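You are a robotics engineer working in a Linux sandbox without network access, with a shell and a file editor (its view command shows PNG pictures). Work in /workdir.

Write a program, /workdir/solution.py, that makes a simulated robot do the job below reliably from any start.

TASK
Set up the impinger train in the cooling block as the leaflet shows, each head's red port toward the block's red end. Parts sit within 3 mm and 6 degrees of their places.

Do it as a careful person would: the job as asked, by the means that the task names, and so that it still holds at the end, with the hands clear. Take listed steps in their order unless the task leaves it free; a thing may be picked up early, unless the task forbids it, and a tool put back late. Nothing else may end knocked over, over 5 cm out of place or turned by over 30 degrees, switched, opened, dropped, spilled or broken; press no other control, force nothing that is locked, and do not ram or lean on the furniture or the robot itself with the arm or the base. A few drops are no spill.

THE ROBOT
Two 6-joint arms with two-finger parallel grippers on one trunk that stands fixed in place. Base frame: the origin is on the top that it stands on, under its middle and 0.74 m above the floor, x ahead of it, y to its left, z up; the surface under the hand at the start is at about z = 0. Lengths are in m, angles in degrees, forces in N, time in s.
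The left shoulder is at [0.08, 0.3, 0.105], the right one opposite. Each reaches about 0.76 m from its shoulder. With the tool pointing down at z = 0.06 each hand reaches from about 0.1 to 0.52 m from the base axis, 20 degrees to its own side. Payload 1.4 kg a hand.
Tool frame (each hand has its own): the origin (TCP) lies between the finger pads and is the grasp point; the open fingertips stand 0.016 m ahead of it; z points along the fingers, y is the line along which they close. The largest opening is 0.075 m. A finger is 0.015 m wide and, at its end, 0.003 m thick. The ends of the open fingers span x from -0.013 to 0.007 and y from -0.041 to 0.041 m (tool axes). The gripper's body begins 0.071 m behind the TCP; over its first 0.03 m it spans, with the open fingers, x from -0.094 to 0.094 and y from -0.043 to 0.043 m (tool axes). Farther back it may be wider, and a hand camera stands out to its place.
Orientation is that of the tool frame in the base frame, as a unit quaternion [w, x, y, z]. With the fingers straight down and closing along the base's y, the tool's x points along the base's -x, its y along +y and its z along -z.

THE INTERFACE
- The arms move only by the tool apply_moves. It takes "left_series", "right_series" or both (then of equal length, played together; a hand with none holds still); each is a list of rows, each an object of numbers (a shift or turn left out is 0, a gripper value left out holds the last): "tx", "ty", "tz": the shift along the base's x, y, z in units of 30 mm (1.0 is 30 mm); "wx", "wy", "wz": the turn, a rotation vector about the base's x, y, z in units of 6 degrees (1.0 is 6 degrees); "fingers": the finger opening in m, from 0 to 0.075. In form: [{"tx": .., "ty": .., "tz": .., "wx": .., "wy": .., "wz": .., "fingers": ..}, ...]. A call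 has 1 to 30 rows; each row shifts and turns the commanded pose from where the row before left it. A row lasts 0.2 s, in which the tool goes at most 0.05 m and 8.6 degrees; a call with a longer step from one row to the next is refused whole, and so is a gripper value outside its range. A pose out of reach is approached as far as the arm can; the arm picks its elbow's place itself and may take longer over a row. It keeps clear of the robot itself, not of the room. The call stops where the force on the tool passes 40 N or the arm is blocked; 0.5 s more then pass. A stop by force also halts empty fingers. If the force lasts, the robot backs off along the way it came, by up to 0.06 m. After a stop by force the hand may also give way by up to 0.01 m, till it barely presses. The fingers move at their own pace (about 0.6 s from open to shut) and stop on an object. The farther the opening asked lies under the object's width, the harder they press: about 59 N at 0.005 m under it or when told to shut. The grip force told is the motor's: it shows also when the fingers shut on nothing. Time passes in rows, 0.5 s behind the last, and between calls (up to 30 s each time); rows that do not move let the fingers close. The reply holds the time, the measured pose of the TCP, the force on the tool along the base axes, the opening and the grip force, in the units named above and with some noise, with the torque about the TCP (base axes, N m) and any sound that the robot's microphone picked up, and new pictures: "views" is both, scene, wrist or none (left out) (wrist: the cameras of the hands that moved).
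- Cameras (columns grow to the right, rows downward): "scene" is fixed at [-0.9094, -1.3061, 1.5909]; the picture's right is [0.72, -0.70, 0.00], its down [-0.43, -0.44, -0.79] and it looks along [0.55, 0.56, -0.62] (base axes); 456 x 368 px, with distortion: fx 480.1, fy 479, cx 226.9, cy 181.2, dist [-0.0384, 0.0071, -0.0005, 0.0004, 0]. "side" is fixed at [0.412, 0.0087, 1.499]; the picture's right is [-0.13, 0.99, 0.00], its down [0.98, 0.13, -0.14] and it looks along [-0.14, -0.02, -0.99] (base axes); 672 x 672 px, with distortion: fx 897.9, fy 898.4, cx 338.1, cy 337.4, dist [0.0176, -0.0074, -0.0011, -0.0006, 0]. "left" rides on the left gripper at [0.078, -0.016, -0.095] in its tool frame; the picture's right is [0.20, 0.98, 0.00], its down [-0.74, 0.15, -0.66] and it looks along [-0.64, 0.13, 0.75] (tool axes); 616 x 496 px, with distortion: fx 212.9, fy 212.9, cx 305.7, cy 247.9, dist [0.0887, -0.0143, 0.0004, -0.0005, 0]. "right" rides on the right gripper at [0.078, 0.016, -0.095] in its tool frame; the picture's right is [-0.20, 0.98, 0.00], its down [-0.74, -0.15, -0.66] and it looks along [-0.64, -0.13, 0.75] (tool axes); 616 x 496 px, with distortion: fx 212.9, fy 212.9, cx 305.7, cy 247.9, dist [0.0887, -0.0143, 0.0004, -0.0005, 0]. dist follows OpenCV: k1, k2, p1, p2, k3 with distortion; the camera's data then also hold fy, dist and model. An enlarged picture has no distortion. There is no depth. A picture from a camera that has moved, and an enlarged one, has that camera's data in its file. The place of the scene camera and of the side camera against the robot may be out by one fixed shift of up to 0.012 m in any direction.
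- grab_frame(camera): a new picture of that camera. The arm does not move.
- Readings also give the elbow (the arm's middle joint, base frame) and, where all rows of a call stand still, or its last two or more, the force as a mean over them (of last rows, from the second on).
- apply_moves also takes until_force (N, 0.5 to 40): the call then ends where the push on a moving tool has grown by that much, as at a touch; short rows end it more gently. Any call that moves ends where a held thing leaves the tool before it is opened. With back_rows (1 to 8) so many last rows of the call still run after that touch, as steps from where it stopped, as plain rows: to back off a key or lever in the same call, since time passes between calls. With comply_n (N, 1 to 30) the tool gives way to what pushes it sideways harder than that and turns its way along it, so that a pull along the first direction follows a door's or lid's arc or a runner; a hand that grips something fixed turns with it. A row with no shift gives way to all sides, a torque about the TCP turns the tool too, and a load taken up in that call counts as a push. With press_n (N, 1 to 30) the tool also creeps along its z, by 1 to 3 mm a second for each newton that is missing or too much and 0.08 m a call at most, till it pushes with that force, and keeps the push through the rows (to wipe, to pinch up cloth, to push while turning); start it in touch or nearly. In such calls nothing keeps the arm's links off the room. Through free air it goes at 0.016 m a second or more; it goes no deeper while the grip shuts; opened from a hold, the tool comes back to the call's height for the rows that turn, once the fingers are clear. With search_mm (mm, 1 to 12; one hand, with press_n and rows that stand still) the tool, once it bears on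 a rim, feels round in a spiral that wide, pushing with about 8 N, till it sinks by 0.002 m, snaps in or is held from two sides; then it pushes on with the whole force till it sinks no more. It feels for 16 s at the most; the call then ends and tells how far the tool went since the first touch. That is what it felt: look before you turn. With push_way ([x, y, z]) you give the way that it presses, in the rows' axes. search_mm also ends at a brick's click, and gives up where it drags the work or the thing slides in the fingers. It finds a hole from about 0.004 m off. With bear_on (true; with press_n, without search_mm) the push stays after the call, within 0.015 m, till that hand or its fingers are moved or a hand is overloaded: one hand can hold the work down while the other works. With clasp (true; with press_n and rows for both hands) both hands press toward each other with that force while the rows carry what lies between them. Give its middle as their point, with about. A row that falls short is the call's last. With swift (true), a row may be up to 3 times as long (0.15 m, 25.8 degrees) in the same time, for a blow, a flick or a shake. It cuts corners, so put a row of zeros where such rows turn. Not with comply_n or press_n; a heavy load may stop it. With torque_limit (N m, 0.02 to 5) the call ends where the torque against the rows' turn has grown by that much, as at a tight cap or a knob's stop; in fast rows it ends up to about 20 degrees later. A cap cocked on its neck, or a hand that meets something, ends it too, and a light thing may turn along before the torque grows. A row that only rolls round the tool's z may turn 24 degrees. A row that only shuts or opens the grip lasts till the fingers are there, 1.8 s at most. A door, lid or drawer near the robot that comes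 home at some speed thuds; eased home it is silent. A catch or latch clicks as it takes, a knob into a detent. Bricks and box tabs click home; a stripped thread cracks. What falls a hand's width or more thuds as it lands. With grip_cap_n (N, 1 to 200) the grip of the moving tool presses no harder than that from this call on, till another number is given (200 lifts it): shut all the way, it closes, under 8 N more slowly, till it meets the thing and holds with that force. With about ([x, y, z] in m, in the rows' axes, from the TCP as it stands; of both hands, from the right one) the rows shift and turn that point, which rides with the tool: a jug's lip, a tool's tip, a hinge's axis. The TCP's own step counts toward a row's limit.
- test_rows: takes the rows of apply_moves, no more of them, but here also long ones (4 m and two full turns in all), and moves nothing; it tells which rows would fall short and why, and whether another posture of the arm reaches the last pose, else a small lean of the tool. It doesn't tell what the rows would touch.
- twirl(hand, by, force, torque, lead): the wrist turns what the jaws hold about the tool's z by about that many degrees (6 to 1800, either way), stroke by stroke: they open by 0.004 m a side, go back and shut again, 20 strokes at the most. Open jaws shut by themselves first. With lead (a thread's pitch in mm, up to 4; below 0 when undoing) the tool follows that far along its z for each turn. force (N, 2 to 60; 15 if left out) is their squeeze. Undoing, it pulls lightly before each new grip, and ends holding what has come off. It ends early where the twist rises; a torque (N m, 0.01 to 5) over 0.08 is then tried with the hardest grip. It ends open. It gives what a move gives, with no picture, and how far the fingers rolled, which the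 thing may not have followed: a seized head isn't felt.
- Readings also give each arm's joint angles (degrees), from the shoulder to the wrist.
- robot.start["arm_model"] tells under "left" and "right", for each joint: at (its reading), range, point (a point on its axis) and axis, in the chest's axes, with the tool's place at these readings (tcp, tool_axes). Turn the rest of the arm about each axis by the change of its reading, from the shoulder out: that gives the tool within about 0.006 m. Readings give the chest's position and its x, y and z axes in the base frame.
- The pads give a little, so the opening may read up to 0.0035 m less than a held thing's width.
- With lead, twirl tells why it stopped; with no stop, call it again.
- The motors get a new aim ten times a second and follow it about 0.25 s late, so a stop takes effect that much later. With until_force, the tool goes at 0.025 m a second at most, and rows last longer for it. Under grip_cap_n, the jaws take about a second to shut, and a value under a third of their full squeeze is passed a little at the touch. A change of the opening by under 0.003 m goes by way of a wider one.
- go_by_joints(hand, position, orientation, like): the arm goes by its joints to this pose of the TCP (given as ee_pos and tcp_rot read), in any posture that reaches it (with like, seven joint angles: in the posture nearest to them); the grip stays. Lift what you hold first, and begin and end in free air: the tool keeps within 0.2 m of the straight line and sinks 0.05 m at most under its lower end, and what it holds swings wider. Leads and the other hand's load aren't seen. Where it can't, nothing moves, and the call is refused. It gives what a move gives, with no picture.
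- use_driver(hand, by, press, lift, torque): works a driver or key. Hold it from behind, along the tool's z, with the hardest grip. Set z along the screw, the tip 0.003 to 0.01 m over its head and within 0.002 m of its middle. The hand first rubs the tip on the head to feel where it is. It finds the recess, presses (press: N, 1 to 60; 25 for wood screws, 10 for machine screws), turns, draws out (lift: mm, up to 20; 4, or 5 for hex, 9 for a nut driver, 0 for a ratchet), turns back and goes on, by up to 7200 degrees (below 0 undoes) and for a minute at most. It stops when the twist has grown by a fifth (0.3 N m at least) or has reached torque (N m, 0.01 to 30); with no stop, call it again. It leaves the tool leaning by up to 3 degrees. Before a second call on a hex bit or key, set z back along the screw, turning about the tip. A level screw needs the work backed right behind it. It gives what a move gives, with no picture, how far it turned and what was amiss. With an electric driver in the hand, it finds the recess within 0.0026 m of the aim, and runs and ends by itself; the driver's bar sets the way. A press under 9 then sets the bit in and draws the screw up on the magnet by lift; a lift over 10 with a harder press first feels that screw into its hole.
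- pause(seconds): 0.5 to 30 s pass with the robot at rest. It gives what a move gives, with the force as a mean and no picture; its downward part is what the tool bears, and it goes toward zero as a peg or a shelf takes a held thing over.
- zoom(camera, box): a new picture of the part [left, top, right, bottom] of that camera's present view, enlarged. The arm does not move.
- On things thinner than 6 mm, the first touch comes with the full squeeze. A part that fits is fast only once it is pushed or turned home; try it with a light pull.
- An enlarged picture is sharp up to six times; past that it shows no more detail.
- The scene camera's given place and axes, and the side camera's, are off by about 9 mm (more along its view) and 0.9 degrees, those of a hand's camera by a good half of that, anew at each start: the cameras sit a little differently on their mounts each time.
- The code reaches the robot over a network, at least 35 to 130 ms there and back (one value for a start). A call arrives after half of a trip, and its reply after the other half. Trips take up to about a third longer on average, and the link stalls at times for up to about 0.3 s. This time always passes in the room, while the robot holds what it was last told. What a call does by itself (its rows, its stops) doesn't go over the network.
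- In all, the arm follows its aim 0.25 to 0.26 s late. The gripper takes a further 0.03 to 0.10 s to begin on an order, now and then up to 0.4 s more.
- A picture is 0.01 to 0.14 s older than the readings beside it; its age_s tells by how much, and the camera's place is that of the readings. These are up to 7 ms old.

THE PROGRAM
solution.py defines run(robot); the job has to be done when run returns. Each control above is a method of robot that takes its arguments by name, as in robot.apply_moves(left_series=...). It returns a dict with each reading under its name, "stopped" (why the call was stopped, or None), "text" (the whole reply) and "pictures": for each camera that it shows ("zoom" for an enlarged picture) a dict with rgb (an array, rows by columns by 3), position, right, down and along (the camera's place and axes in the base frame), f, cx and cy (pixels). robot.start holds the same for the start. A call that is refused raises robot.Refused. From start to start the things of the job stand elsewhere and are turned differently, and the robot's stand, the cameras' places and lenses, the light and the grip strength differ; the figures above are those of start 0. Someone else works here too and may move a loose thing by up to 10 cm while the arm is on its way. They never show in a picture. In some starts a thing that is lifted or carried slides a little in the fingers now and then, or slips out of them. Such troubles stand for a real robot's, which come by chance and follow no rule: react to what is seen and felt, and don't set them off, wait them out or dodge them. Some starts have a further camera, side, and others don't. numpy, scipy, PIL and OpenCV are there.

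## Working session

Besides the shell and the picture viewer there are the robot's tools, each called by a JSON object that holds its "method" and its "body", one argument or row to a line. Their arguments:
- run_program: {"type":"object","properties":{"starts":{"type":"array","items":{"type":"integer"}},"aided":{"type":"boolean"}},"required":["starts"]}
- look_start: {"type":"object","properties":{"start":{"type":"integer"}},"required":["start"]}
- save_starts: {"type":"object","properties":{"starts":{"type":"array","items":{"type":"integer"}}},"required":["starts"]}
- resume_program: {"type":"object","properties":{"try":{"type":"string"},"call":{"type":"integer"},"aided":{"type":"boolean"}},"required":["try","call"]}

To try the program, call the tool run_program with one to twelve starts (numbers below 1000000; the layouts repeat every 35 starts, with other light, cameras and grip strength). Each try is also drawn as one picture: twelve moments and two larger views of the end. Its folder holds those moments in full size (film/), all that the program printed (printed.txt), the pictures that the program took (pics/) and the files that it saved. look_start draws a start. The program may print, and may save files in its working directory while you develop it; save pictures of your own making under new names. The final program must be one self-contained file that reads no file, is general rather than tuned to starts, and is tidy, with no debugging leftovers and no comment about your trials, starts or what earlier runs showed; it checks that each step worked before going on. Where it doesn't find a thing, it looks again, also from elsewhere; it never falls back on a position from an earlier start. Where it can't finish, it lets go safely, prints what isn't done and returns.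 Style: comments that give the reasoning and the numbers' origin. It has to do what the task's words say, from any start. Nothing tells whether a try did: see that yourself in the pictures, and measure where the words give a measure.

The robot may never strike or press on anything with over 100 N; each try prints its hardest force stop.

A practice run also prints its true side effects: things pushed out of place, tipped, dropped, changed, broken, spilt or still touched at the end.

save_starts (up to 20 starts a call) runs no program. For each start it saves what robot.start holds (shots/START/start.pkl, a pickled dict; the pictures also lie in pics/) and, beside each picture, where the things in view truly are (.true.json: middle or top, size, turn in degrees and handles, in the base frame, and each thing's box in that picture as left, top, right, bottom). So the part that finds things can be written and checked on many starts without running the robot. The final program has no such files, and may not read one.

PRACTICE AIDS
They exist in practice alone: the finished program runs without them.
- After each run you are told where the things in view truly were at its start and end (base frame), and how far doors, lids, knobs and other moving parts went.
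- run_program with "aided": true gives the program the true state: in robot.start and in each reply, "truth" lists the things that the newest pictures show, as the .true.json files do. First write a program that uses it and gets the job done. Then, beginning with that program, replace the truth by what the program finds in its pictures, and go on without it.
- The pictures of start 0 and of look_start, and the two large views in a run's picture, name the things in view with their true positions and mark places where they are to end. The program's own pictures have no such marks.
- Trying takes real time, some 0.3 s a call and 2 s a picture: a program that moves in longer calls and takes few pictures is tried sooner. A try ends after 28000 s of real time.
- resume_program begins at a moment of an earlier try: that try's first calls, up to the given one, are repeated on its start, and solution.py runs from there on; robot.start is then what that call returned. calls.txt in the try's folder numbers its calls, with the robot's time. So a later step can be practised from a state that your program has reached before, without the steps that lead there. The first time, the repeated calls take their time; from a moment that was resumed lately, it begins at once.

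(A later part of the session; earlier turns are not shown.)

```bash
cd /workdir && cat src/40_fit.py src/45_search.py
```

```text
# ---------------------------------------------------------------------------
# Pictures, and fitting shapes to their edges
# ---------------------------------------------------------------------------

def ramp(x, zero, one):
    return np.clip((x - zero) / (one - zero), 0, 1)


def colour_table():
    """How well each colour of a balanced picture (64 levels a channel) suits each named colour."""
    levels = (np.arange(64, dtype=np.float32) + 0.5) / 64
    cube = np.stack(np.meshgrid(levels, levels, levels, indexing="ij"), -1).reshape(-1, 1, 3)
    hue, vivid, bright = cv2.cvtColor(cube, cv2.COLOR_RGB2HSV)[:, 0].T

    def tint(middle, sure, never, pale, full):
        off = np.abs((hue - middle + 180) % 360 - 180)
        return ramp(off, never, sure) * ramp(vivid, pale, full) * ramp(vivid * bright, 0.04, 0.09)

    # The bench is at hue 33 and saturation 0.5, so yellow and orange have to be more vivid than that.
    table = np.ones((10, len(hue)), np.float32)
    table[RED] = tint(358, 10, 19, 0.2, 0.36)
    table[BLUE] = tint(222, 18, 35, 0.24, 0.42)
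    table[GREEN] = tint(130, 25, 50, 0.14, 0.3)
    table[YELLOW] = tint(49, 6, 11, 0.5, 0.68)
    table[ORANGE] = tint(21, 6, 11, 0.6, 0.75)
    table[WOOD] = tint(33, 10, 20, 0.18, 0.3) * ramp(vivid, 0.8, 0.68)
    table[WHITE] = ramp(vivid, 0.32, 0.18) * ramp(bright, 0.26, 0.42)
    table[DARK] = ramp(vivid * bright, 0.13, 0.07) * ramp(bright, 0.68, 0.5)
    table[SLATE] = ramp(np.abs(hue - 212), 60, 30) * ramp(vivid, 0.03, 0.09) * ramp(vivid, 0.55, 0.42)
    return table


COLOUR_TABLE = colour_table()


def colour_index(rgb):
    level = (rgb.astype(np.uint8) >> 2).astype(np.int32)
    return level[..., 0] << 12 | level[..., 1] << 6 | level[..., 2]


def screened(points, balls):
    """Which points lie behind any of the balls; both are given in a camera's frame."""
    if not len(points):
        return np.zeros(0, bool)
    balls = balls[balls[:, 2] > 1.2 * balls[:, 3]]
    rays, far = unit(points), norm(balls[:, :3])
    seen_within = np.arcsin(np.minimum((balls[:, 3] + 0.8 * MM) / far, 1))
    middle = rays.mean(0)
    near = angle_between(balls[:, :3], middle) < angle_between(rays, middle).max() + seen_within
    behind = norm(points)[:, None] > (far - balls[:, 3])[near]
    return (behind & (rays @ unit(balls[near, :3]).T > np.cos(seen_within[near]))).any(1)


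class View:
    """A picture without distortion, its camera's pose, and the parts of the robot that may be in its way."""

    def __init__(self, rgb, f, centre, place, robot=np.zeros((0, 4))):
        self.levels = [rgb]
        self.f, self.centre, self.pose = f, np.array(centre, float), place
        self.screens = placed(inverse(place), robot)
        self.size = np.array(rgb.shape[1::-1])

    @property
    def eye(self):
        return self.pose[:3, 3]

    def level(self, k):
        """The picture halved k times."""
        while len(self.levels) <= k:
            self.levels.append(cv2.pyrDown(self.levels[-1]))
        return self.levels[k]

    def project(self, points):
        local = (points - self.eye) @ self.pose[:3, :3]
        return local[..., :2] / np.maximum(local[..., 2:], 1e-6) * self.f + self.centre

    def rays(self, pixels):
        flat = (np.asarray(pixels, float) - self.centre) / self.f
        return unit(np.concatenate([flat, np.ones_like(flat[..., :1])], -1) @ self.pose[:3, :3].T)

    def scale(self, point):
        """Pixels to the metre at that point."""
        return self.f / max((point - self.eye) @ self.pose[:3, 2], 0.02)

    def holds(self, pixels, border=2):
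        return ((pixels > border) & (pixels < self.size - 1 - border)).all(-1)

    def blocked(self, points, bodies=()):
        """Which points the robot (kept in the camera's frame) or the bodies hide."""
        return screened(apply(inverse(self.pose), points), self.screens) | hidden(self.eye, points, bodies, -0.3 * MM)


class Edges:
    """Edges of a picture that may belong to the visible edge points of a body: up to three for each point."""

    def __init__(self, body, view, others, reach):
        self.body, self.view = body, view
        self.scale = view.scale(body.middle)
        reach = max(reach * self.scale, 3.0)
        self.pixel = 2 ** int(np.clip(np.ceil(np.log2(reach / 12)), 0, 3))
        eye = apply(inverse(body.pose), view.eye)
        every = max(1, int(2.5 * self.pixel / (body.shape.spacing * self.scale)))
        place, tangent, out, colour, keep = body.shape.contour(eye, every)
        keep[keep] = ~body.shape.hides(eye, place[keep], -0.3 * MM - body.shape.rounded)
        self.possible = keep.sum()
        points = apply(body.pose, place)
        keep &= view.holds(view.project(points), 3 * self.pixel)
        keep[keep] = ~view.blocked(points[keep], [other for other in others if other is not body])
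        self.points, self.colour, self.count = place[keep], colour[keep], int(keep.sum())
        if not self.count:
            return
        self.pixels = view.project(points[keep])
        along = unit(view.project(apply(body.pose, self.points + 1e-4 * tangent[keep])) - self.pixels)
        outward = view.project(apply(body.pose, self.points + 1e-4 * out[keep])) - self.pixels
        self.normal = along[:, ::-1] * [1, -1]
        self.normal *= np.where(np.sum(self.normal * outward, 1) < 0, -1, 1)[:, None]
        self.search(along, int(np.ceil(reach / self.pixel)) + 3)

    def search(self, along, half):
        image = self.view.level(int(np.log2(self.pixel)))
        line = self.pixels[:, None] / self.pixel + self.normal[:, None] * np.arange(-half, half + 1)[:, None]
        profile = np.mean([cv2.remap(image, (line + along[:, None] * side).astype(np.float32), None,
                                     cv2.INTER_LINEAR, borderMode=cv2.BORDER_REPLICATE)
                           for side in (-1.2, 0, 1.2)], axis=0, dtype=np.float32)
        change = profile[:, 2:] - profile[:, :-2]
        grey = change.mean(-1)
        # A change of hue counts double: shadows and highlights change the brightness alone.
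        slope = np.sqrt(grey ** 2 + 4 * np.mean((change - grey[..., None]) ** 2, -1))
        before, peak, after = slope[:, :-2], slope[:, 1:-1], slope[:, 2:]
        suits = COLOUR_TABLE[self.colour[:, None], colour_index(profile)]
        inner, outer = np.maximum(suits[:, :-4], suits[:, 1:-3]), suits[:, 4:]
        strength = peak ** 2 / (peak ** 2 + 10 ** 2) * (peak >= before) * (peak > after) * (0.08 + 0.92 * inner)
        strength *= np.where(self.colour[:, None] >= RED, 1 - 0.6 * outer, 1)
        exact = np.arange(2 - half, half - 1) + 0.5 * (before - after) / np.minimum(before - 2 * peak + after, -1e-6)
        best = np.argsort(-strength, axis=1)[:, :3]
        self.strength = np.take_along_axis(strength, best, 1)
        self.offset = np.clip(np.take_along_axis(exact, best, 1), -half, half) * self.pixel

    def misses(self):
        """How far (pixels) each candidate lies outside its edge point, at the poses as they are now."""
        moved = self.view.project(apply(self.body.pose, self.points)) - self.pixels
        return self.offset - np.sum(moved * self.normal, 1)[:, None]

    def pulls(self, blur):
        """Each point's miss and weight, with candidates weighed by their nearness; and the width used."""
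        width = max(blur * self.scale, 0.7 * self.pixel)
        misses = self.misses()
        weight = self.strength * np.exp(-0.5 * (misses / width) ** 2)
        total = weight.sum(1) + 1e-9
        return (weight * misses).sum(1) / total, total / (total + 0.15), width

    def agreement(self, blur=0.4 * MM):
        """For each point, from 0 to 1, how clearly the picture has an edge there."""
        width = max(blur * self.scale, 0.9 * self.pixel)
        return (self.strength * np.exp(-0.5 * (self.misses() / width) ** 2)).max(1)

    def slopes(self):
        """The points, and how their pixels move along the normals as they shift."""
        points = apply(self.body.pose, self.points)
        local = (points - self.view.eye) @ self.view.pose[:3, :3]
        inward = -np.sum(self.normal * local[:, :2], 1) / local[:, 2]
        return points, np.c_[self.normal, inward] * (self.view.f / local[:, 2:]) @ self.view.pose[:3, :3].T


def doubt(shift, turn):
    """Information matrix of a pose that is known to so many mm and degrees (one number or three for each)."""
    return np.diag(1 / np.r_[np.ones(3) * shift * MM, np.ones(3) * turn * DEG] ** 2)


def fit(bodies, views, free, others=(), reach=4 * MM):
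    """Move the free bodies and views till the bodies' edges lie on the pictures' edges.

    free maps each of them to the information that ties it to its present pose.
    Returns the last Edges and, for each free one, its covariance.
    """
    slot = {node: slice(6 * k, 6 * k + 6) for k, node in enumerate(free)}
    anchor = {node: node.pose for node in free}
    scene = list(bodies) + [other for other in others if other not in bodies]
    reaches = [reach / 2.2 ** k for k in range(8) if reach / 2.2 ** k > 1.2 * MM] + [0.9 * MM]
    for reach in reaches:
        found = [Edges(body, view, scene, reach) for body in bodies for view in views]
        found = [edges for edges in found if edges.count > 5]
        for blur in reach * np.array([0.5, 0.4, 0.3, 0.22, 0.16]):
            matrix, pull = np.zeros((6 * len(free),) * 2), np.zeros(6 * len(free))
            for node, information in free.items():
                matrix[slot[node], slot[node]] = information
                pull[slot[node]] = information @ gap(node.pose, anchor[node])
            for edges in found:
                miss, weight, width = edges.pulls(blur)
                points, slope = edges.slopes()
                rows = np.zeros((edges.count, len(pull)))
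                for node, sign in ((edges.body, 1), (edges.view, -1)):
                    if node in slot:
                        rows[:, slot[node]] = sign * np.c_[slope, np.cross(points - node.pose[:3, 3], slope)]
                # Neighbouring points err alike, so each counts as if it were twice as unsure as the width.
                weighed = rows.T * (weight / (2 * width) ** 2)
                matrix += weighed @ rows
                pull += weighed @ miss
            step = np.linalg.solve(matrix, pull)
            for node in free:
                node.pose = nudged(node.pose, step[slot[node]])
    spread = np.linalg.inv(matrix)
    return found, {node: spread[slot[node], slot[node]] for node in free}


def support(found, body):
    """The share of the body's visible edge points that have an edge, and how much of it the best view shows."""
    own = [edges for edges in found if edges.body is body]
    if not own:
        return 0.0, 0.0
    return (float(np.concatenate([edges.agreement() for edges in own]).mean()),
            max(edges.count / edges.possible for edges in own))


# ---------------------------------------------------------------------------
# Searching a picture for a thing
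# ---------------------------------------------------------------------------

def white_balance(rgb):
    """Channel gains that make the room's grey things grey and give the bench its usual brightness."""
    pixels = cv2.pyrDown(rgb).reshape(-1, 3).astype(float)
    pixels = pixels[(pixels.max(1) < 245) & (pixels.min(1) > 25)]
    gains = np.ones(3)
    for limit in (0.3, 0.22, 0.15):
        even = pixels * gains
        grey = pixels[np.ptp(even, axis=1) < limit * even.max(1)]
        if len(grey) > 50:
            gains = grey.mean() / grey.mean(0)
    even = pixels * gains
    bench = even[even[:, 0] > 1.4 * even[:, 2], 0]
    return gains * (np.clip(160 / np.median(bench), 0.8, 1.8) if len(bench) > 50 else 1)


def grid(size, step=1):
    return np.stack(np.meshgrid(np.arange(0, size[0], step), np.arange(0, size[1], step)), -1)


def at_height(view, rays, z):
    return view.eye + rays * ((z - view.eye[2]) / np.minimum(rays[..., 2], -0.05))[..., None]


class Clues:
    """A picture shrunk to two pixels a search step: its colours, its edges' directions, and what known things cover."""
    HEIGHTS = np.array([3, 11, 18, 28, 38, 55, 75, 94, 103, 130]) * MM

    def __init__(self, view, spot, step, known):
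        shrink = min(1.0, 2 / (step * view.scale(spot)))
        image = cv2.resize(view.level(0), None, fx=shrink, fy=shrink, interpolation=cv2.INTER_AREA)
        self.view = View(image, view.f * shrink, (view.centre + 0.5) * shrink - 0.5, view.pose)
        self.colours, self.whiteness, self.scale = colour_index(image), image.min(-1), self.view.scale(spot)
        shades = image.astype(np.float32)
        shades = 2 * shades - shades.mean(-1, keepdims=True)
        dx, dy = cv2.Sobel(shades, -1, 1, 0) / 8, cv2.Sobel(shades, -1, 0, 1) / 8
        xx, xy, yy = (dx * dx).mean(-1), (dx * dy).mean(-1), (dy * dy).mean(-1)
        # With doubled angles, an edge counts for a line along it and against one across it.
        self.grain = [cv2.GaussianBlur(part / (xx + yy + 4 ** 2), (0, 0), 0.8) for part in (yy - xx, -2 * xy)]
        # Below this height a pixel's line of sight is behind something known.
        rays = self.view.rays(grid(self.view.size, 2) + 0.5)
        cover = np.zeros(rays.shape[:2], np.float32)
        for z in self.HEIGHTS:
            still = cover >= cover.max() if z == self.HEIGHTS[0] else still
            still[still] = view.blocked(at_height(view, rays[still], z), known)
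            cover[still] = z
        self.cover = np.repeat(np.repeat(cover, 2, 0), 2, 1)[:image.shape[0], :image.shape[1]].copy()
        self.cover[[0, -1]] = self.cover[:, [0, -1]] = 1

    def suits(self, colour):
        return COLOUR_TABLE[colour][self.colours]

    def patches(self, colour, widest):
        """Like suits(); but much in the room is white, so white counts only where it is no wider than that."""
        if colour != WHITE or widest > 0.2:
            return self.suits(colour)
        width = int(widest * self.scale) // 2 * 2 + 3
        return self.suits(colour) * ramp(cv2.morphologyEx(self.whiteness, cv2.MORPH_TOPHAT, np.ones((width, width))), 6.0, 30)

    def lookup(self, local):
        """Flat pixel numbers of points given in the camera's frame."""
        zoom = np.float32(self.view.f) / np.maximum(local[..., 2], 1e-3)
        column, row = (np.clip(local[..., k] * zoom + np.float32(self.view.centre[k] + 0.5), 0,
                               self.view.size[k] - 1).astype(np.int32) for k in (0, 1))
        return row * int(self.view.size[0]) + column


def guesses(kind, view, spot, span, floors, known, count):
    """The likeliest distinct poses of a thing that rests within a span of the spot, on one of the floors.

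    Every pixel of its colour is tried as the place of each of its first two
    dabs, in every resting pose. The other dabs weed these out; edges rank the rest.
    """
    clues = Clues(view, spot, kind.fine, known)
    shape, turn = kind.shape, kind.rests[:, :3, :3]
    eyes = (view.eye - spot) @ turn + shape.middle
    to_camera = np.swapaxes(turn, 1, 2) @ view.pose[:3, :3]

    def laid(points):
        heights = np.einsum("rkj,rj->rk", points, turn[:, 2]) + kind.rests[:, 2, 3:]
        return (points @ to_camera).astype(np.float32), heights.astype(np.float32)

    dabs, colours, _ = shape.painted(eyes)
    all_round = np.flatnonzero(norm(shape.paint[:, 3:6]) == 0)
    dabs, dab_heights = laid(dabs)
    suits = {colour: cv2.dilate(clues.suits(colour), np.ones((3, 3))).ravel() for colour in set(colours[all_round])}
    points, tangents, _, _, facing = shape.contour(eyes, 3)
    chosen = np.argsort(-1.0 * facing - np.arange(facing.shape[1]) * 0.618 % 1, axis=1)[:, :72, None]
    (points, heights), (tangents, _) = (laid(np.take_along_axis(a, chosen, 1)) for a in (points, tangents))
    cover, (straight, slanted) = clues.cover.ravel(), (part.ravel() for part in clues.grain)

    def ranked(rays, below, anchor, floor):
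        ray, rest = np.nonzero(dab_heights[:, anchor] + floor + 3 * MM > below[:, None])
        far = (dab_heights[rest, anchor] + floor - view.eye[2]) / rays[ray, 2]
        origin = (rays @ view.pose[:3, :3])[ray].astype(np.float32) * far[:, None].astype(np.float32) - dabs[rest, anchor]
        score = np.zeros(len(rest), np.float32)
        for k in all_round[all_round != anchor]:
            pixel = clues.lookup(origin + dabs[rest, k])
            unseen = cover[pixel] > dab_heights[rest, k] + floor
            score -= np.where(unseen, 1.2 / len(all_round), 1 - suits[colours[k]][pixel])
            keep = score > -max(0.95, 0.25 * len(all_round))
            origin, rest, score = origin[keep], rest[keep], score[keep]
        for stage, share in ((slice(0, 12), 5), (slice(12, 32), 4), (slice(32, 72), 8)):
            local, along = origin[:, None] + points[rest, stage], tangents[rest, stage]
            pixel = clues.lookup(local)
            du, dv = (along[..., k] * local[..., 2] - along[..., 2] * local[..., k] for k in (0, 1))
            match = (straight[pixel] * (du * du - dv * dv) + slanted[pixel] * 2 * du * dv) / (du * du + dv * dv + 1e-9)
            score += np.where(cover[pixel] > heights[rest, stage] + floor + 3 * MM, 0.15, match).sum(1)
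            keep = np.argsort(-score)[:max(200, len(score) // share)]
            origin, rest, score = origin[keep], rest[keep], score[keep]
        return score, pose(turn[rest], apply(view.pose, origin))

    rays, below = clues.view.rays(grid(clues.view.size, 2)), clues.cover[::2, ::2]
    found = [(np.zeros(0), np.zeros((0, 4, 4)))]
    for floor, anchor in itertools.product(floors, (0, 1)):
        off = at_height(view, rays, floor + np.median(dab_heights[:, anchor])) - spot
        use = clues.patches(colours[anchor], kind.patch_widths[anchor])[::2, ::2] > 0.3
        use &= (norm(off[..., :2]) < span) & (rays[..., 2] < -0.1)
        use &= below < floor + dab_heights[:, anchor].max() + 3 * MM
        batches = 1 + use.sum() * len(turn) // 60000  # keeps the arrays small
        found += [ranked(rays[use][k::batches], below[use][k::batches], anchor, floor) for k in range(min(batches, 25))]
    scores, poses = (np.concatenate(column) for column in zip(*found))
    poses, best = poses[np.argsort(-scores)], []
    probes = np.c_[[shape.middle, shape.middle + EZ * shape.radius], [1, 1]].T
    while len(poses) and len(best) < count:
        best.append(poses[0])
        moved = np.abs((poses - poses[0]) @ probes).max((1, 2))
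        rolled = np.abs(poses[:, :3, 0] @ poses[0, :3, 0]) < (0.75 if len(kind.alike) < 3 else -1)
        poses = poses[(moved > 4 * kind.fine) | rolled]
    return [Body(kind, place) for place in best]


def colour_spots(kind, view, middle, half, known):
    """Places within a box of the bench that show the thing's colour, those that nothing known explains first."""
    clues = Clues(view, middle, 4 * MM, known)
    height = apply(kind.rests[0], kind.shape.paint[0, :3])[2]
    places = at_height(view, clues.view.rays(grid(clues.view.size)), max(height, 20 * MM))
    inside = (np.abs(places - middle)[..., :2] < half).all(-1) & (clues.cover < 0.1)
    explained = cv2.dilate(clues.cover, np.ones((9, 9))) > 0
    weight = (clues.patches(kind.colour, kind.patch_widths[1]) * inside * np.where(explained, 0.1, 1)).astype(np.float32)
    weight = cv2.GaussianBlur(weight, (0, 0), 0.15 * kind.shape.radius * clues.view.scale(middle))
    spots = []
    while weight.max() > 0.06 and len(spots) < 10:
        best = np.unravel_index(weight.argmax(), weight.shape)
        spots.append((places[best], weight[best] > 0.11))
        weight[norm(places - places[best]) < max(0.9 * kind.shape.radius, 30 * MM)] = 0
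    return spots


def colour_match(body, views, others):
    """How well the body's dabs show their colours. Its main colour counts most; the others tell its ends apart."""
    seen = {}
    for view in views:
        eye = apply(inverse(body.pose), view.eye)
        places, colours, keep = body.shape.painted(eye)
        faces = body.shape.paint[:, 3:6]
        keep &= (norm(faces) == 0) | ~body.shape.hides(eye, places + faces * MM, 0)
        places = apply(body.pose, places)
        keep &= view.holds(view.project(places), 4) & ~view.blocked(places, [b for b in others if b is not body])
        around = grid((3, 3)).reshape(-1, 2) - 1
        for (u, v), colour in zip(np.round(view.project(places[keep])).astype(int), colours[keep]):
            shades = view.level(0)[v + around[:, 1], u + around[:, 0]]
            seen.setdefault(colour, []).append(COLOUR_TABLE[colour, colour_index(shades)].max())
    main = min(1, np.mean(seen.pop(body.kind.colour, [0.35])) / 0.7)
    return float(main * (0.78 + 0.22 * np.mean([np.mean(marks) for marks in seen.values()] or [0.7])))
```

```bash
cd /workdir && cat src/50_arm.py src/55_room.py
```

```text
# ---------------------------------------------------------------------------
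# Cameras and arms
# ---------------------------------------------------------------------------

class Trouble(Exception):
    """A step did not work. The job goes on from what can be seen afterwards."""


def squared_up(rotation):
    u, _, v = np.linalg.svd(rotation)
    return u @ v


def told_pose(picture):
    return pose(squared_up(np.transpose([picture[axis] for axis in ("right", "down", "along")])), picture["position"])


class Camera:
    """A camera that is fixed in the room, or one that rides on an arm."""

    def __init__(self, robot, name, arms):
        self.robot, self.name, self.arms = robot, name, arms
        self.arm = next((arm for arm in arms if arm.side == name), None)
        first = robot.start["pictures"][name]
        self.lens = np.array([[first["f"], 0, first["cx"]], [0, first.get("fy", first["f"]), first["cy"]], [0, 0, 1]])
        self.distortion = np.array(first.get("dist", np.zeros(5)), float)
        self.blank, self.gains, self.place = first["rgb"], white_balance(first["rgb"]), told_pose(first)

    def outlook(self, q=None):
        """What the camera would see (with its arm at q), without taking a picture."""
        postures = [q if arm is self.arm and q is not None else arm.q for arm in self.arms]
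        place = self.place
        if self.arm:
            place = self.arm.chain.tool(postures[self.arms.index(self.arm)]) @ self.arm.mount
        robot = np.concatenate([arm.balls(q, arm.opening) for arm, q in zip(self.arms, postures)])
        # An enlarged picture has no distortion, which costs it up to a tenth of the field.
        return View(self.blank, self.lens[0, 0] * (1 + max(self.distortion[0], 0)), self.lens[:2, 2], place, robot)

    def look(self, points):
        """An enlarged picture that takes in these points, or None if they are out of sight."""
        outlook = self.outlook()
        local = apply(inverse(outlook.pose), points)
        flat = np.clip(local / np.maximum(local[:, 2:], 0.01), -1.5, 1.5) * [1, 1, 0] + EZ
        pixels = cv2.projectPoints(flat, np.zeros(3), np.zeros(3), self.lens, self.distortion)[0][:, 0]
        low, high = np.clip([pixels.min(0) - 2, pixels.max(0) + 3], 0, outlook.size)
        if (high - low).min() < 8:
            return None
        half = outlook.size / 2 * max(((high - low) / outlook.size).max(), 1 / 6)  # six times is as sharp as it gets
        middle = np.clip((low + high) / 2, half, outlook.size - half)
        box = [int(round(edge)) for edge in np.r_[middle - half, middle + half]]
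        picture = self.robot.zoom(camera=self.name, box=box)["pictures"]["zoom"]
        rgb = cv2.transform(picture["rgb"], np.diag(self.gains))
        view = View(rgb, picture["f"], (picture["cx"], picture["cy"]), self.place)
        view.screens, view.camera, view.told = outlook.screens, self, told_pose(picture)
        if self.arm:
            view.pose = self.arm.camera_pose(view.told)
        return view


class Arm:
    """An arm in true coordinates: its readings corrected by each joint's slip and by the shift of its foot."""

    def __init__(self, robot, side):
        self.robot, self.side, self.way = robot, side, 1 if side == "left" else -1
        self.told, self.chain = Chain(side, robot.start), Chain(side, robot.start)
        right, along = [0.2029 * self.way, 0.9792, 0], [-0.6430, 0.1333 * self.way, 0.7542]
        self.told_mount = pose(squared_up(np.c_[right, np.cross(along, right), along]), [0.0779, -0.0161 * self.way, -0.0949])
        self.palm = np.r_[PALM, CAMERA_CASE[:1] if side == "left" else CAMERA_CASE[1:]]
        self.mount = self.told_mount
        self.load, self.grip, self.width = None, None, 0  # what it holds, the tool's pose on that, and how wide it is there
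        self.correct(np.zeros(6), np.zeros(3))
        self.take_in(robot.start)

    def correct(self, slip, shift):
        self.slip, self.chain.foot = slip, self.told.foot + shift
        self.chain.low, self.chain.high = self.told.low + np.maximum(slip, 0), self.told.high + np.minimum(slip, 0)

    def take_in(self, reply):
        w, x, y, z = reply[self.side + "_tcp_rot"]
        self.reading = pose(Rotation.from_quat([x, y, z, w]).as_matrix(), reply[self.side + "_ee_pos"])
        self.opening = reply[self.side + "_width"]

    @property
    def q(self):
        return self.told.solve(self.reading)[0] + self.slip

    @property
    def tool(self):
        return self.chain.tool(self.q)

    @property
    def parked(self):
        """High up and turned outward, where it hides little of the bench."""
        return np.array([70 * self.way, -10, 85, 78, 0, 0]) * DEG

    def camera_pose(self, told):
        return self.chain.tool(self.told.solve(told @ inverse(self.told_mount))[0] + self.slip) @ self.mount

    def balls(self, q, opening):
        """The arm's bulk: its links from the foot out, its palm, its fingers."""
        links = self.chain.links(q)
        return np.concatenate([placed(links[..., k, :, :], balls) for k, balls in enumerate(LINKS)]
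                              + [placed(links[..., 6, :, :], balls) for balls in (self.palm, jaw_balls(opening))], -2)

    def play(self, postures, opening=None, **options):
        """One row to each posture. Rows count from the present reading, so a miss is made up by the next call."""
        tools = [self.reading, *self.told.tool(np.asarray(postures) - self.slip)]
        steps = [gap(a, b) / np.repeat([30 * MM, 6 * DEG], 3) for a, b in zip(tools, tools[1:])]
        rows = [dict(zip(("tx", "ty", "tz", "wx", "wy", "wz"), step.tolist())) for step in steps]
        if opening is not None:
            rows[0]["fingers"] = float(np.clip(opening, 0, WIDE_OPEN))
        for first in range(0, len(rows), 30):
            reply = self.robot.apply_moves(**{self.side + "_series": rows[first:first + 30]}, **options)
            self.take_in(reply)
            if self.load:
                self.load.pose = self.tool @ inverse(self.grip)
            if reply["stopped"]:
                raise Trouble(f"the {self.side} arm was stopped: {reply['stopped']}")

    def set_jaws(self, opening, **options):
        self.play([self.q], opening, **options)

    def follow(self, route, opening=None):
        """Go through the postures of a route, slowly at its corners: the arm lags and would cut them."""
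        postures = []
        for a, b in zip([self.q, *route], route):
            tools = self.chain.tool(np.linspace(a, b, 11))
            steps = np.array([gap(*pair) for pair in zip(tools, tools[1:])])
            rows = 10 * max(norm(steps[:, :3]).max() / (40 * MM), norm(steps[:, 3:]).max() / (7.5 * DEG))
            paces = np.r_[0.3, 0.65, np.ones(max(0, int(np.ceil(rows - 1.9)))), 0.65, 0.3]
            postures += [a + (b - a) * share for share in np.cumsum(paces) / paces.sum()]
        self.play(postures, opening)

    def slide(self, *targets, pace=8 * MM):
        """Go straight to a tool pose, or through several."""
        tools = []
        for start, target in zip([self.tool, *targets], targets):
            step = gap(start, target)
            rows = int(np.ceil(max(norm(step[:3]) / pace, norm(step[3:]) / (3 * DEG), 0.1)))
            tools += [nudged(start, step * (k + 1) / rows) for k in range(rows)]
        postures, room = self.chain.solve(np.array(tools))
        if room[-1] < -1 * DEG:
            raise Trouble(f"the {self.side} arm does not reach there")
        self.play(postures)

    def settle(self, target, within, tries=4):
        """Slide to a tool pose and make up for what the joints' friction leaves undone."""
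        for _ in range(tries):
            self.slide(target)
            miss = gap(self.tool, target)
            NOTE("    settle", miss / U6)
            if norm(miss[:3]) < within and norm(miss[3:]) < 1.5 * DEG:
                return
            if norm(miss[:3]) > 8 * MM:
                raise Trouble(f"something holds the {self.side} hand back")


# ---------------------------------------------------------------------------
# Keeping clear
# ---------------------------------------------------------------------------

FAR = 25 * MM  # clearances are not told apart beyond this


class Bulk:
    """Balls as an obstacle."""

    def __init__(self, balls):
        self.balls = balls
        self.corners = np.r_[balls[:, :3] - balls[:, 3:], balls[:, :3] + balls[:, 3:]]

    def distance(self, points):
        return (cdist(points, self.balls[:, :3]) - self.balls[:, 3]).min(1)


def slab(low, high):
    """A box (corners in m) to keep out of."""
    shape = Shape().box(np.add(low, high) / (2 * MM), np.subtract(high, low) / MM).dabs([[0, 0, 0]], ANY)
    return Body(Kind("space", shape, ONE_WAY, []), pose())


def clearance(balls, obstacles):
    """How far each ball is from the nearest obstacle."""
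    flat = balls.reshape(-1, 4)
    x, y, z, radius = np.ascontiguousarray(flat.T)
    room = np.full(len(flat), FAR)
    if len(flat):
        reach = radius + FAR
        low, high = np.array([x, y, z]) - reach, np.array([x, y, z]) + reach
        lowest, highest = low.min(1), high.max(1)
        for obstacle in obstacles:
            corners = obstacle.corners
            a, b = corners.min(0), corners.max(0)
            if (highest > a).all() and (lowest < b).all():
                near = np.flatnonzero(((high > a[:, None]) & (low < b[:, None])).all(0))
                if len(near):
                    room[near] = np.minimum(room[near], obstacle.distance(flat[near, :3]) - radius[near])
    return room.reshape(balls.shape[:-1])


class Room:
    """What one arm has to keep clear of: the things, the bench, the other arm and itself."""
    FOOT, ARM = len(LINKS[0]), sum(map(len, LINKS))

    def __init__(self, arm, obstacles):
        self.arm, self.obstacles = arm, obstacles

    def for_arm(self, q, opening):
        """The arm's least clearance from the things and from the bench, for each posture."""
        balls = self.arm.balls(q, opening)
        hand, column = balls[:, self.ARM::2], balls[:, :self.FOOT + 5]
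        own = norm(hand[:, :, None, :3] - column[:, None, :, :3]) - hand[:, :, None, 3] - column[:, None, :, 3]
        balls = balls[:, self.FOOT + 1:]
        balls[:, :-2 * len(FINGER), 3] += 4 * MM  # only the fingers are known to a millimetre
        return (np.minimum(clearance(balls, self.obstacles).min(1), own.min((1, 2))),
                (balls[..., 2] - balls[..., 3]).min(1))

    def for_load(self, kind, poses):
        balls = placed(poses, kind.shape.balls)
        return np.minimum(clearance(balls, self.obstacles), balls[..., 2] - balls[..., 3]).min(-1)

    def for_others(self, q, opening):
        """The least clearance of the arm and its load from the obstacles alone."""
        balls = self.arm.balls(q, opening or self.arm.opening)
        if self.arm.load:
            balls = np.concatenate([balls, placed(self.arm.chain.tool(q) @ inverse(self.arm.grip), self.arm.load.shape.balls)], 1)
        return clearance(balls, self.obstacles).min(1)

    def on_way(self, q, opening):
        room = np.minimum(*self.for_arm(q, opening))
        if self.arm.load:
            room = np.minimum(room, self.for_load(self.arm.load.kind, self.arm.chain.tool(q) @ inverse(self.arm.grip)))
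        return room

    def route(self, goal, opening, rng):
        """Postures that lead from the present one to the goal, or None.

        It is the shortest way through a scatter of postures whose links are
        checked only when they would be used. It keeps 15 mm from everything,
        except that it may open up gradually from a tight start or goal.
        """
        chain, ends = self.arm.chain, np.array([self.arm.q, goal])
        lever = np.array([0.45, 0.45, 0.35, 0.25, 0.18, 0.14])  # m that the hand sweeps for a radian of each joint
        tight = self.on_way(ends, opening) - 1 * MM

        def free(q):
            needed = np.minimum(15 * MM, (tight + 0.15 * cdist(q * lever, ends * lever)).min(1))
            return (self.on_way(q, opening) > needed) & (chain.solve(chain.tool(q))[1] > -1 * DEG)

        def passable(a, b):
            return free(np.linspace(a, b, 3 + int(norm((b - a) * lever) / (12 * MM)))[1:-1]).all()

        if passable(*ends):
            return [goal]
        for spread in (0.05, 0.09, 0.14):
            between = ends[0] + np.clip(rng.uniform(-0.4, 1.4, (240, 1)), 0, 1) * (ends[1] - ends[0])
            between += rng.normal(size=(240, 6)) * rng.uniform(0.1, 1, (240, 1)) * spread / lever
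            between[:, 1] -= rng.uniform(0, 6 * spread, 240)  # leaning the shoulder back lifts the hand
            between = np.clip(between, chain.low + 4 * DEG, chain.high - 4 * DEG)
            nodes = np.r_[ends, between[free(between)]]
            lengths, checked = cdist(nodes * lever, nodes * lever) + 0.04, set()
            for _ in range(150):
                before = dijkstra(lengths, indices=1, return_predecessors=True)[1]
                if before[0] < 0:
                    break
                way = [0]
                while way[-1] != 1:
                    way.append(before[way[-1]])
                for a, b in zip(way, way[1:]):
                    if (a, b) not in checked and not passable(nodes[a], nodes[b]):
                        lengths[a, b] = lengths[b, a] = np.inf
                        break
                    checked.add((a, b))
                else:
                    return list(nodes[way[1:]])
        return None
```

```bash
cd /workdir && cat src/60_bench.py
```

```text
# ---------------------------------------------------------------------------
# The bench: what is known to lie where, and how to find out
# ---------------------------------------------------------------------------

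SURE = 0.72  # true fits have a merit of 0.8 to 1.2, false ones stay under 0.65


def around(points, margin):
    signs = np.r_[np.eye(3), -np.eye(3)]
    return (np.reshape(points, (-1, 1, 3)) + signs * margin).reshape(-1, 3)


def levelled(place):
    """The pose stood upright on the bench."""
    return pose(axis_rot(2, np.arctan2(place[1, 0], place[0, 0])), place[:3, 3] * [1, 1, 0])


class Bench:
    """The arms, the cameras and the things. Its frame is the base frame with z = 0 exactly under the block."""

    def __init__(self, robot):
        self.rng = np.random.default_rng(0)
        self.arms = [Arm(robot, side) for side in ("left", "right")]
        names = [name for name in ("side", "scene", "left", "right") if name in robot.start["pictures"]]
        self.cameras = [Camera(robot, name, self.arms) for name in names]
        self.things = [Body(MAST, pose())] + [Body(FOOT_PLATE, pose(position=arm.told.foot * [1, 1, 0])) for arm in self.arms]
        # Till the things are found, stay above the tallest of them (a bottle) and near the robot.
        self.unknown = [slab([-1, -2, -1], [2, 2, 0.115]), slab([0.46, -2, -1], [2, 2, 0.3])]
        self.block, self.vantages = None, []

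    def camera_of(self, arm):
        return next(camera for camera in self.cameras if camera.arm is arm)

    def others(self, *bodies):
        return [thing for thing in self.things if thing not in bodies]

    def other_arm(self, arm):
        return self.arms[arm is self.arms[0]]

    def room(self, arm, things=None, other_parked=True):
        other = self.other_arm(arm)
        balls = other.balls(other.parked if other_parked else other.q, other.opening)
        balls = np.r_[balls[:Room.ARM], balls[Room.ARM::3]] + [0, 0, 0, 25 * MM]
        return Room(arm, (self.others(arm.load) if things is None else things) + self.unknown + [Bulk(balls)])

    def go(self, arm, route, opening):
        """Follow a route that was laid as if the other arm were parked; park that only if it is in the way."""
        room = self.room(arm, [], other_parked=False)
        room.obstacles = room.obstacles[-1:]
        postures = np.concatenate([np.linspace(a, b, 25) for a, b in zip([arm.q, *route], route)])
        if room.for_others(postures, opening).min() < 20 * MM:
            self.park(self.other_arm(arm))
        arm.follow(route, opening)

    def park(self, arm):
        if np.abs(arm.q - arm.parked).max() > 3 * DEG:
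            route = self.room(arm, other_parked=False).route(arm.parked, arm.opening, self.rng)
            if route is None:
                raise Trouble(f"the {arm.side} arm cannot make way")
            arm.follow(route)

    def travel(self, arm, goal, opening=None):
        """Bring an arm to a posture by a free route, and its empty fingers to an opening."""
        for _ in range(3):
            route = self.room(arm).route(goal, opening or arm.opening, self.rng)
            if route is None:
                raise Trouble(f"there is no free way for the {arm.side} arm")
            self.go(arm, route, opening)
            if np.abs(arm.q - goal).max() < 2 * DEG:
                return
        raise Trouble(f"the {arm.side} arm does not get there")

    def take_vantage(self, arm, points, near, far, subjects=()):
        """Move a hand's camera to where it sees the points, from a side that it has not seen them from."""
        camera, middle, room = self.camera_of(arm), points.mean(0), self.room(arm)
        bearing = np.arctan2(*(middle - arm.chain.foot)[1::-1])
        q = self.rng.uniform([-50, -35, 40, -10, -50, -105], [50, 55, 135, 82, 50, 105], (12000, 6)) * DEG
        q[:, 0] += np.clip(bearing, -1.2, 1.2)
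        tools = arm.chain.tool(q)
        places = tools @ arm.mount
        local = (points[::1 + len(points) // 12] - places[:, None, :3, 3]) @ places[:, :3, :3]
        across, down = (local[..., k] / np.maximum(local[..., 2], 1e-3) for k in (0, 1))
        sight = places[:, :3, 3] - middle
        # The fingers fill the picture from a fifth of the focal length above its middle downward.
        good = ((np.abs(across) < 1.15) & (down > -0.95) & (down < -0.2)).mean(1)
        good *= (norm(sight) > near) & (norm(sight) < far) & (unit(sight)[:, 2] > 0.5) & (tools[:, 2, 3] > 0.05)
        good[good > 0] *= arm.chain.solve(tools[good > 0])[1] > 5 * DEG
        merit = 4 * good - 0.25 * np.abs(q - arm.q).max(1) - ramp(unit(sight)[:, 2], 0.88, 1)
        earlier = [(place, posture) for owner, place, posture, spot in self.vantages
                   if owner is arm and norm(spot - middle) < 0.04]
        if earlier:
            merit += np.min([np.minimum(norm(places[:, :3, 3] - place) / 0.3, 0.7) + np.minimum(norm(q - posture), 1.6) / 2
                             for place, posture in earlier], axis=0)
        best = np.argsort(-merit)[:min(200, (good > 0.4).sum())]
        best = best[room.on_way(q[best], arm.opening) > 20 * MM][:20] if len(best) else best
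        shown = [1 - camera.outlook(q[k]).blocked(points, self.others(*subjects)).mean() for k in best]
        for k in best[np.argsort(-merit[best] - 4 * np.array(shown))][:2]:
            route = room.route(q[k], arm.opening, self.rng)
            if route:
                self.vantages.append((arm, places[k, :3, 3], q[k], middle))
                self.go(arm, route, None)
                return True
        return False

    # -- Calibration ---------------------------------------------------------

    def find_mount(self, arm):
        """Where the hand's camera truly sits, from the outline of its open fingers."""
        view = self.camera_of(arm).look(apply(arm.tool, around(FINGERS.shape.edges[:, :3] * [1, 0.8, 1], 6 * MM)))
        view.pose, view.screens = arm.told_mount, np.zeros((0, 4))
        tries = [Body(FINGERS, pose(position=shift)) for shift in [np.zeros(3), *around(np.zeros(3), 6 * MM)]]
        shares = [support(fit([body], [view], {body: doubt(6, 0.5)}, reach=10 * MM)[0], body)[0] for body in tries]
        NOTE("mount", arm.side, max(shares), gap(pose(), tries[np.argmax(shares)].pose) / U6)
        if max(shares) > 0.7:
            arm.mount = inverse(tries[np.argmax(shares)].pose) @ arm.told_mount
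        return max(shares) > 0.7

    def sight_block(self, camera, spot, span):
        """The block as one camera sees it, with the view; or None."""
        view = camera.look(around(self.block.corners, span - 0.15) if self.block else spot + grid((3, 3)).reshape(-1, 2) @ [EX * 0.3, EY * span] - [0.3, span, 0])
        if view is None:
            return None
        # A camera that is not yet calibrated puts the bench at a wrong height.
        for floors in ([0], [-25 * MM, -12 * MM, 12 * MM, 25 * MM]):
            for body in guesses(BLOCK, view, spot, span, floors, [], 3):
                share, amount = support(fit([body], [view], {body: doubt(25, 4)}, reach=12 * MM)[0], body)
                NOTE("block", camera.name, share, amount, SHOW(view, [body], "block"))
                if share > 0.55 and amount > (0.35 if self.block and not camera.arm else 0.6) and colour_match(body, [view], []) > 0.48:
                    return body, view
        return None

    def calibrate(self):
        """Find the block, then learn from pictures of it how the arms and cameras are truly placed."""
        for arm in self.arms:
            # The wrist is near the end of its range: lean the tool outward as it rises.
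            outward = unit((arm.tool[:3, 3] - arm.chain.foot) * [1, 1, 0])
            arm.slide(nudged(arm.tool, np.r_[EZ * 0.06 - outward * 0.03, np.cross(outward, EZ) * 0.2]), 20 * MM)
            arm.follow([arm.parked], WIDE_OPEN)
        for camera in self.cameras + self.cameras[-2:] * 3:
            spot = np.array([0.35, 0, 0.04])
            if camera.arm:
                spot[1] = self.rng.uniform(-0.1, 0.3) * camera.arm.way
                self.take_vantage(camera.arm, around(spot, 0.12), 0.3, 0.6)
            seen = self.sight_block(camera, spot, 0.7)
            if seen:
                break
        else:
            raise Trouble("the cooling block is not to be seen")
        self.block = seen[0].at(levelled(seen[0].pose))
        self.things.append(self.block)
        sightings = []
        for arm in self.arms:
            mounted, count = self.find_mount(arm), 0
            for _ in range(14):
                reach = norm(self.block.middle - arm.chain.foot)
                if count < 6 and self.take_vantage(arm, self.block.corners[1:8:2], 0.2, max(0.36, reach - 0.25), [self.block]):
                    mounted = mounted or self.find_mount(arm)
                    seen = self.sight_block(self.camera_of(arm), self.block.middle, 0.17 if count else 0.2)
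                    if seen:
                        sightings.append((arm, seen[1].told, inverse(seen[1].pose) @ seen[0].pose))
                        self.adjust(sightings)
                        count += 1
            if count < 4 or not mounted:
                raise Trouble(f"the {arm.side} arm could not be calibrated")
            self.travel(arm, arm.parked)
        for camera in self.cameras[:-2]:
            seen = self.sight_block(camera, self.block.middle, 0.21)
            if seen:
                body, view = seen
                view.pose = shifted(view.pose, self.block.middle - body.middle)
                fit([self.block], [view], {view: doubt(20, 1.5)}, reach=8 * MM)
                NOTE("fixed", camera.name, gap(camera.place, view.pose) / U6)
                camera.place = view.pose
            else:
                self.cameras.remove(camera)

    def adjust(self, sightings):
        """Fit the joints' slips, the feet's shifts and the block's place to all sightings of the block."""
        first = self.block.pose
        usual = np.r_[np.repeat([0.7 * DEG, 3 * DEG], 3)]  # the wrist's joints are the soft ones

        def misfits(x):
            self.block.pose = nudged(first, np.r_[x[18:20], 0, 0, 0, x[20]])
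            rows = []
            for arm, own in zip(self.arms, (x[:9], x[9:18])):
                arm.correct(own[:6], own[6:])
                # In the middle of its range, the hand is where it is read to within some millimetres.
                q = np.array([0, 25, 75, 80, 0, 0]) * DEG
                rows += [own[:6] / usual, gap(arm.told.tool(q), arm.chain.tool(q + arm.slip))[:3] / (4 * MM)]
            for arm, told, seen in sightings:
                tool = arm.camera_pose(told) @ inverse(arm.mount)
                rows.append(gap(tool, self.block.pose @ inverse(arm.mount @ seen)) / np.repeat([1 * MM, 0.25 * DEG], 3))
            return np.concatenate(rows)

        begin = np.concatenate([np.r_[arm.slip, arm.chain.foot - arm.told.foot] for arm in self.arms] + [np.zeros(3)])
        left = misfits(least_squares(misfits, begin, x_scale=0.01, loss="soft_l1", f_scale=2, ftol=1e-4, max_nfev=30).x)
        NOTE("adjust", len(sightings), np.sqrt(np.mean(left[18:].reshape(-1, 6) ** 2, 0)), self.block.pose[:3, 3] / MM)

    # -- Measuring and searching ---------------------------------------------

    def shown(self, view, body):
        """The share of a body's outline that a camera has in sight."""
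        points = apply(body.pose, body.shape.contour(apply(inverse(body.pose), view.eye), 4)[0])
        return (view.holds(view.project(points)) & ~view.blocked(points, self.others(body))).mean()

    def views_of(self, bodies, count, margin=8 * MM, points=None, skip=()):
        """Enlarged pictures of the bodies from the cameras that see them best as they stand."""
        worth = {}
        for camera in self.cameras:
            outlook = camera.outlook()
            shares = [self.shown(outlook, body) for body in bodies]
            if camera not in skip and shares[0] > 0.3 and min(shares) > 0.15:
                worth[camera] = shares[0] * min(outlook.scale(bodies[0].middle), 700)
        if points is None:
            points = around(np.concatenate([body.corners for body in bodies]), margin)
        views = [camera.look(points) for camera in sorted(worth, key=worth.get, reverse=True)[:count]]
        return [view for view in views if view]

    def merit(self, body, views, found, others):
        """How sure it is that the body lies as fitted: about 1 if it does, under SURE if not."""
        share, amount = support(found, body)
        colour = 0.3 + 0.7 * colour_match(body, views, others)
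        return share / body.kind.crisp * ramp(amount, 0.1, 0.55) * colour

    def best_fit(self, options, views, others, reach, tilt=15):
        """Fit each of some poses of a resting thing to the views: the best one's merit, and itself."""
        places, results = [view.pose for view in views], [(0.0, None)]
        for body in options:
            loose = doubt([8, 8, 2], [tilt, tilt, 15]) if body.kind in PARTS else doubt([20, 20, 1], [0.2, 0.2, 10])
            found, _ = fit([body], views, {view: doubt(3, 0.1) for view in views[1:]} | {body: loose}, others, reach)
            balls = placed(body.pose, body.shape.balls)
            solid = [other for other in others if other.kind not in (RACK, BLOCK, *BOTTLES)]
            sunk = np.minimum(clearance(balls, solid), balls[:, 2]) < -5 * MM
            double = any(other.kind is body.kind and norm(other.middle - body.middle) < 0.3 * body.shape.radius
                         and other.pose[:3, 2] @ body.pose[:3, 2] > 0.8 for other in others)
            if not double:
                results.append((self.merit(body, views, found, others) * ramp(sunk.mean(), 0.3, 0.1), body))
            for view, place in zip(views, places):
                view.pose = place
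        return max(results, key=lambda result: result[0])

    def shaken(self, body, twin):
        """A nearby pose to start a fit from. It turns about the bulk of the thing, which the picture pins down best."""
        pivot = pose(position=np.median(body.corners, axis=0))
        step = self.rng.normal(size=6) * np.repeat([3 * MM, 12 * DEG], 3)
        return body.at(nudged(pivot, step) @ inverse(pivot) @ body.pose @ twin)

    def make_out(self, kind, views, spot, others, believed=None):
        """The best pose for a thing near a spot, and its merit. The first view is searched, the rest back it up."""
        sight = np.linspace(at_height(views[0], unit(spot - views[0].eye), 0), spot + 0.12 * unit(views[0].eye - spot), 16)
        floors = [0] + [thing.corners[:, 2].max() - sunk for thing in others for sunk in (0, 10 * MM)
                        if thing.kind in (BLOCK, RACK) and thing.distance(sight).min() < 0.4 * kind.shape.radius]
        options = guesses(kind, views[0], spot, 1.2 * kind.shape.radius + 10 * MM, floors, others, 4)
        if believed:
            options += [believed.at(believed.pose) for _ in range(2)]
            fit(options[-1:], views[:1], {options[-1]: doubt([6, 6, 2], 1)}, others, 10 * MM)
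        merit, body = self.best_fit(options, views[:1], others, 2.5 * kind.fine)
        if merit < 0.3:
            return merit, body
        for tries in range(4):
            options = [self.shaken(body, twin) if tries else body.at(body.pose @ twin) for twin in kind.twins]
            merit, body = max((merit, body), self.best_fit(options, views[:1], others, (3.5 + 3 * tries) * MM),
                              key=lambda result: result[0])
            if merit > 0.88 or not believed:
                break
        for view in views[1:]:  # two cameras disagree by some millimetres
            fit([body], [view], {view: doubt(5, 0.05)}, others, 9 * MM)
        results = [(0.85 * merit, body), self.best_fit([body.at(body.pose)], views, others, 2.5 * MM)]
        if body.pose[2, 2] > np.cos(12 * DEG):  # what stands nearly upright most likely stands upright
            upright = shifted(levelled(body.pose), body.middle - apply(levelled(body.pose), body.shape.middle))
            merit, body = self.best_fit([body.at(upright)], views, others, 3.5 * MM, tilt=0.15)
            results.append((1.1 * merit, body))
        return max(results, key=lambda result: result[0])

    def look_round(self, camera, kind, spot):
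        return camera.look(around(spot, 1.3 * kind.shape.radius + 20 * MM))

    def inspect(self, body, earlier=()):
        """Bring a hand's camera close to a thing and measure it anew. Returns whether it is there."""
        arms = sorted(self.arms, key=lambda arm: abs(norm(body.middle - arm.chain.foot) - 0.3))
        views, doubts = list(earlier), 0
        for arm in [arm for arm in arms if not arm.load] * 3:
            if doubts < 3 and self.take_vantage(arm, around(body.corners, 8 * MM), 0.15, 0.3, [body]):
                view = self.look_round(self.camera_of(arm), body.kind, body.middle)
                if view:
                    views = [view] + views[:1]
                    merit, seen = self.make_out(body.kind, views, body.middle, self.others(body), body)
                    NOTE("  inspect", arm.side, merit, seen and [SHOW(v, [seen], "+%.2f" % merit, self.others(body)) for v in views])
                    if merit > 0.45:
                        body.pose = seen.pose
                    if merit > SURE:
                        return True
                    doubts += 3 if merit < 0.45 and self.shown(view, body) > 0.7 else 1
        return False

    def examine(self, kind, camera, spot):
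        """Look at a spot for a thing of this kind, and take it in if a close look bears that out."""
        view = self.look_round(camera, kind, spot)
        if view is None:
            return None
        merit, body = self.make_out(kind, [view], spot, self.things)
        NOTE("examine", kind.name, camera.name, spot / MM, merit, body and SHOW(view, [body], "%.2f" % merit, self.things))
        return (body, view) if merit > 0.5 else None

    def missing(self):
        wanted = [LEAFLET, RACK, STAND] + sorted(PARTS, key=lambda kind: kind is HEAD)
        for thing in self.things:
            if thing.kind in wanted:
                wanted.remove(thing.kind)
        return wanted

    def scan(self, camera, middle, half, thorough):
        """Search a stretch of the bench with one camera for whatever is missing."""
        view = camera.look(middle + (grid((3, 3)).reshape(-1, 2) - 1) * (half + 0.1) @ [EX, EY])
        leads = []
        for kind in dict.fromkeys(self.missing()) if view else ():
            if kind not in PARTS:
                merit, body = self.best_fit(guesses(kind, view, middle, 0.45, [0], self.things, 4), [view], self.things, 2 * kind.fine)
                NOTE("fixture", kind.name, camera.name, merit, body and SHOW(view, [body], "%.2f" % merit, self.things))
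                if merit > SURE and abs(body.middle[1] - self.block.middle[1]) < 0.5:
                    self.things.append(body)
                continue
            # A colour is no news on a known thing, except on the black rack and the bluish stand.
            plain = (RACK,) if kind.colour == BLUE else (RACK, STAND)
            for spot, strange in colour_spots(kind, view, middle, half, [t for t in self.things if t.kind not in plain]):
                sight = np.linspace(*at_height(view, np.array([unit(spot - view.eye)] * 2), np.array([0, 0.1])), 20)
                taken = any(thing.distance(sight).min() < 4 * MM for thing in self.things
                            if thing.kind in PARTS and (thing.kind.colour == kind.colour or kind is HEAD))
                if kind in self.missing() and (strange or thorough) and not taken:
                    lead = self.examine(kind, camera, spot)
                    if lead:
                        leads.append(lead)
                        self.things.append(lead[0])
        for body, view in sorted(leads, key=lambda lead: lead[0].middle[1]):
            if not self.inspect(body, [view]):
                self.things.remove(body)

    def survey(self):
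        """Find everything; after that, only what lies outside this job's stretch of the bench is unknown."""
        self.search()
        if not self.missing():
            ends = np.concatenate([thing.corners[:, 1] for thing in self.things if thing.kind in PARTS])
            y = self.block.middle[1]
            low, high = min(ends.min() - 0.08, y - 0.48), max(ends.max() + 0.08, y + 0.48)
            self.unknown = [slab([-1, -2, -1], [2, low, 0.06]), slab([-1, high, -1], [2, 2, 0.06]),
                            slab([0.45, -2, -1], [2, low - 0.1, 0.3]), slab([0.45, y + 0.6, -1], [2, 2, 0.3]),
                            slab([0.69, -2, -1], [2, 2, 2])]

    def search(self, rounds=4):
        """Look all over the bench for what is missing, from ever new places and farther out each time."""
        for turn, camera, stretch in itertools.product(range(rounds), self.cameras, (0, -1, 1)):
            half = np.array([0.3, 0.18]) + 0.02 * turn
            middle = np.array([0.33, self.block.middle[1] + stretch * (2 * half[1] - 0.04), 0])
            if not self.missing():
                return
            if camera.arm is None or not camera.arm.load and self.take_vantage(camera.arm, around(middle, 0.15)[[0, 1, 3, 4]], 0.3, 0.5):
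                self.scan(camera, middle, half, turn % 2)
```

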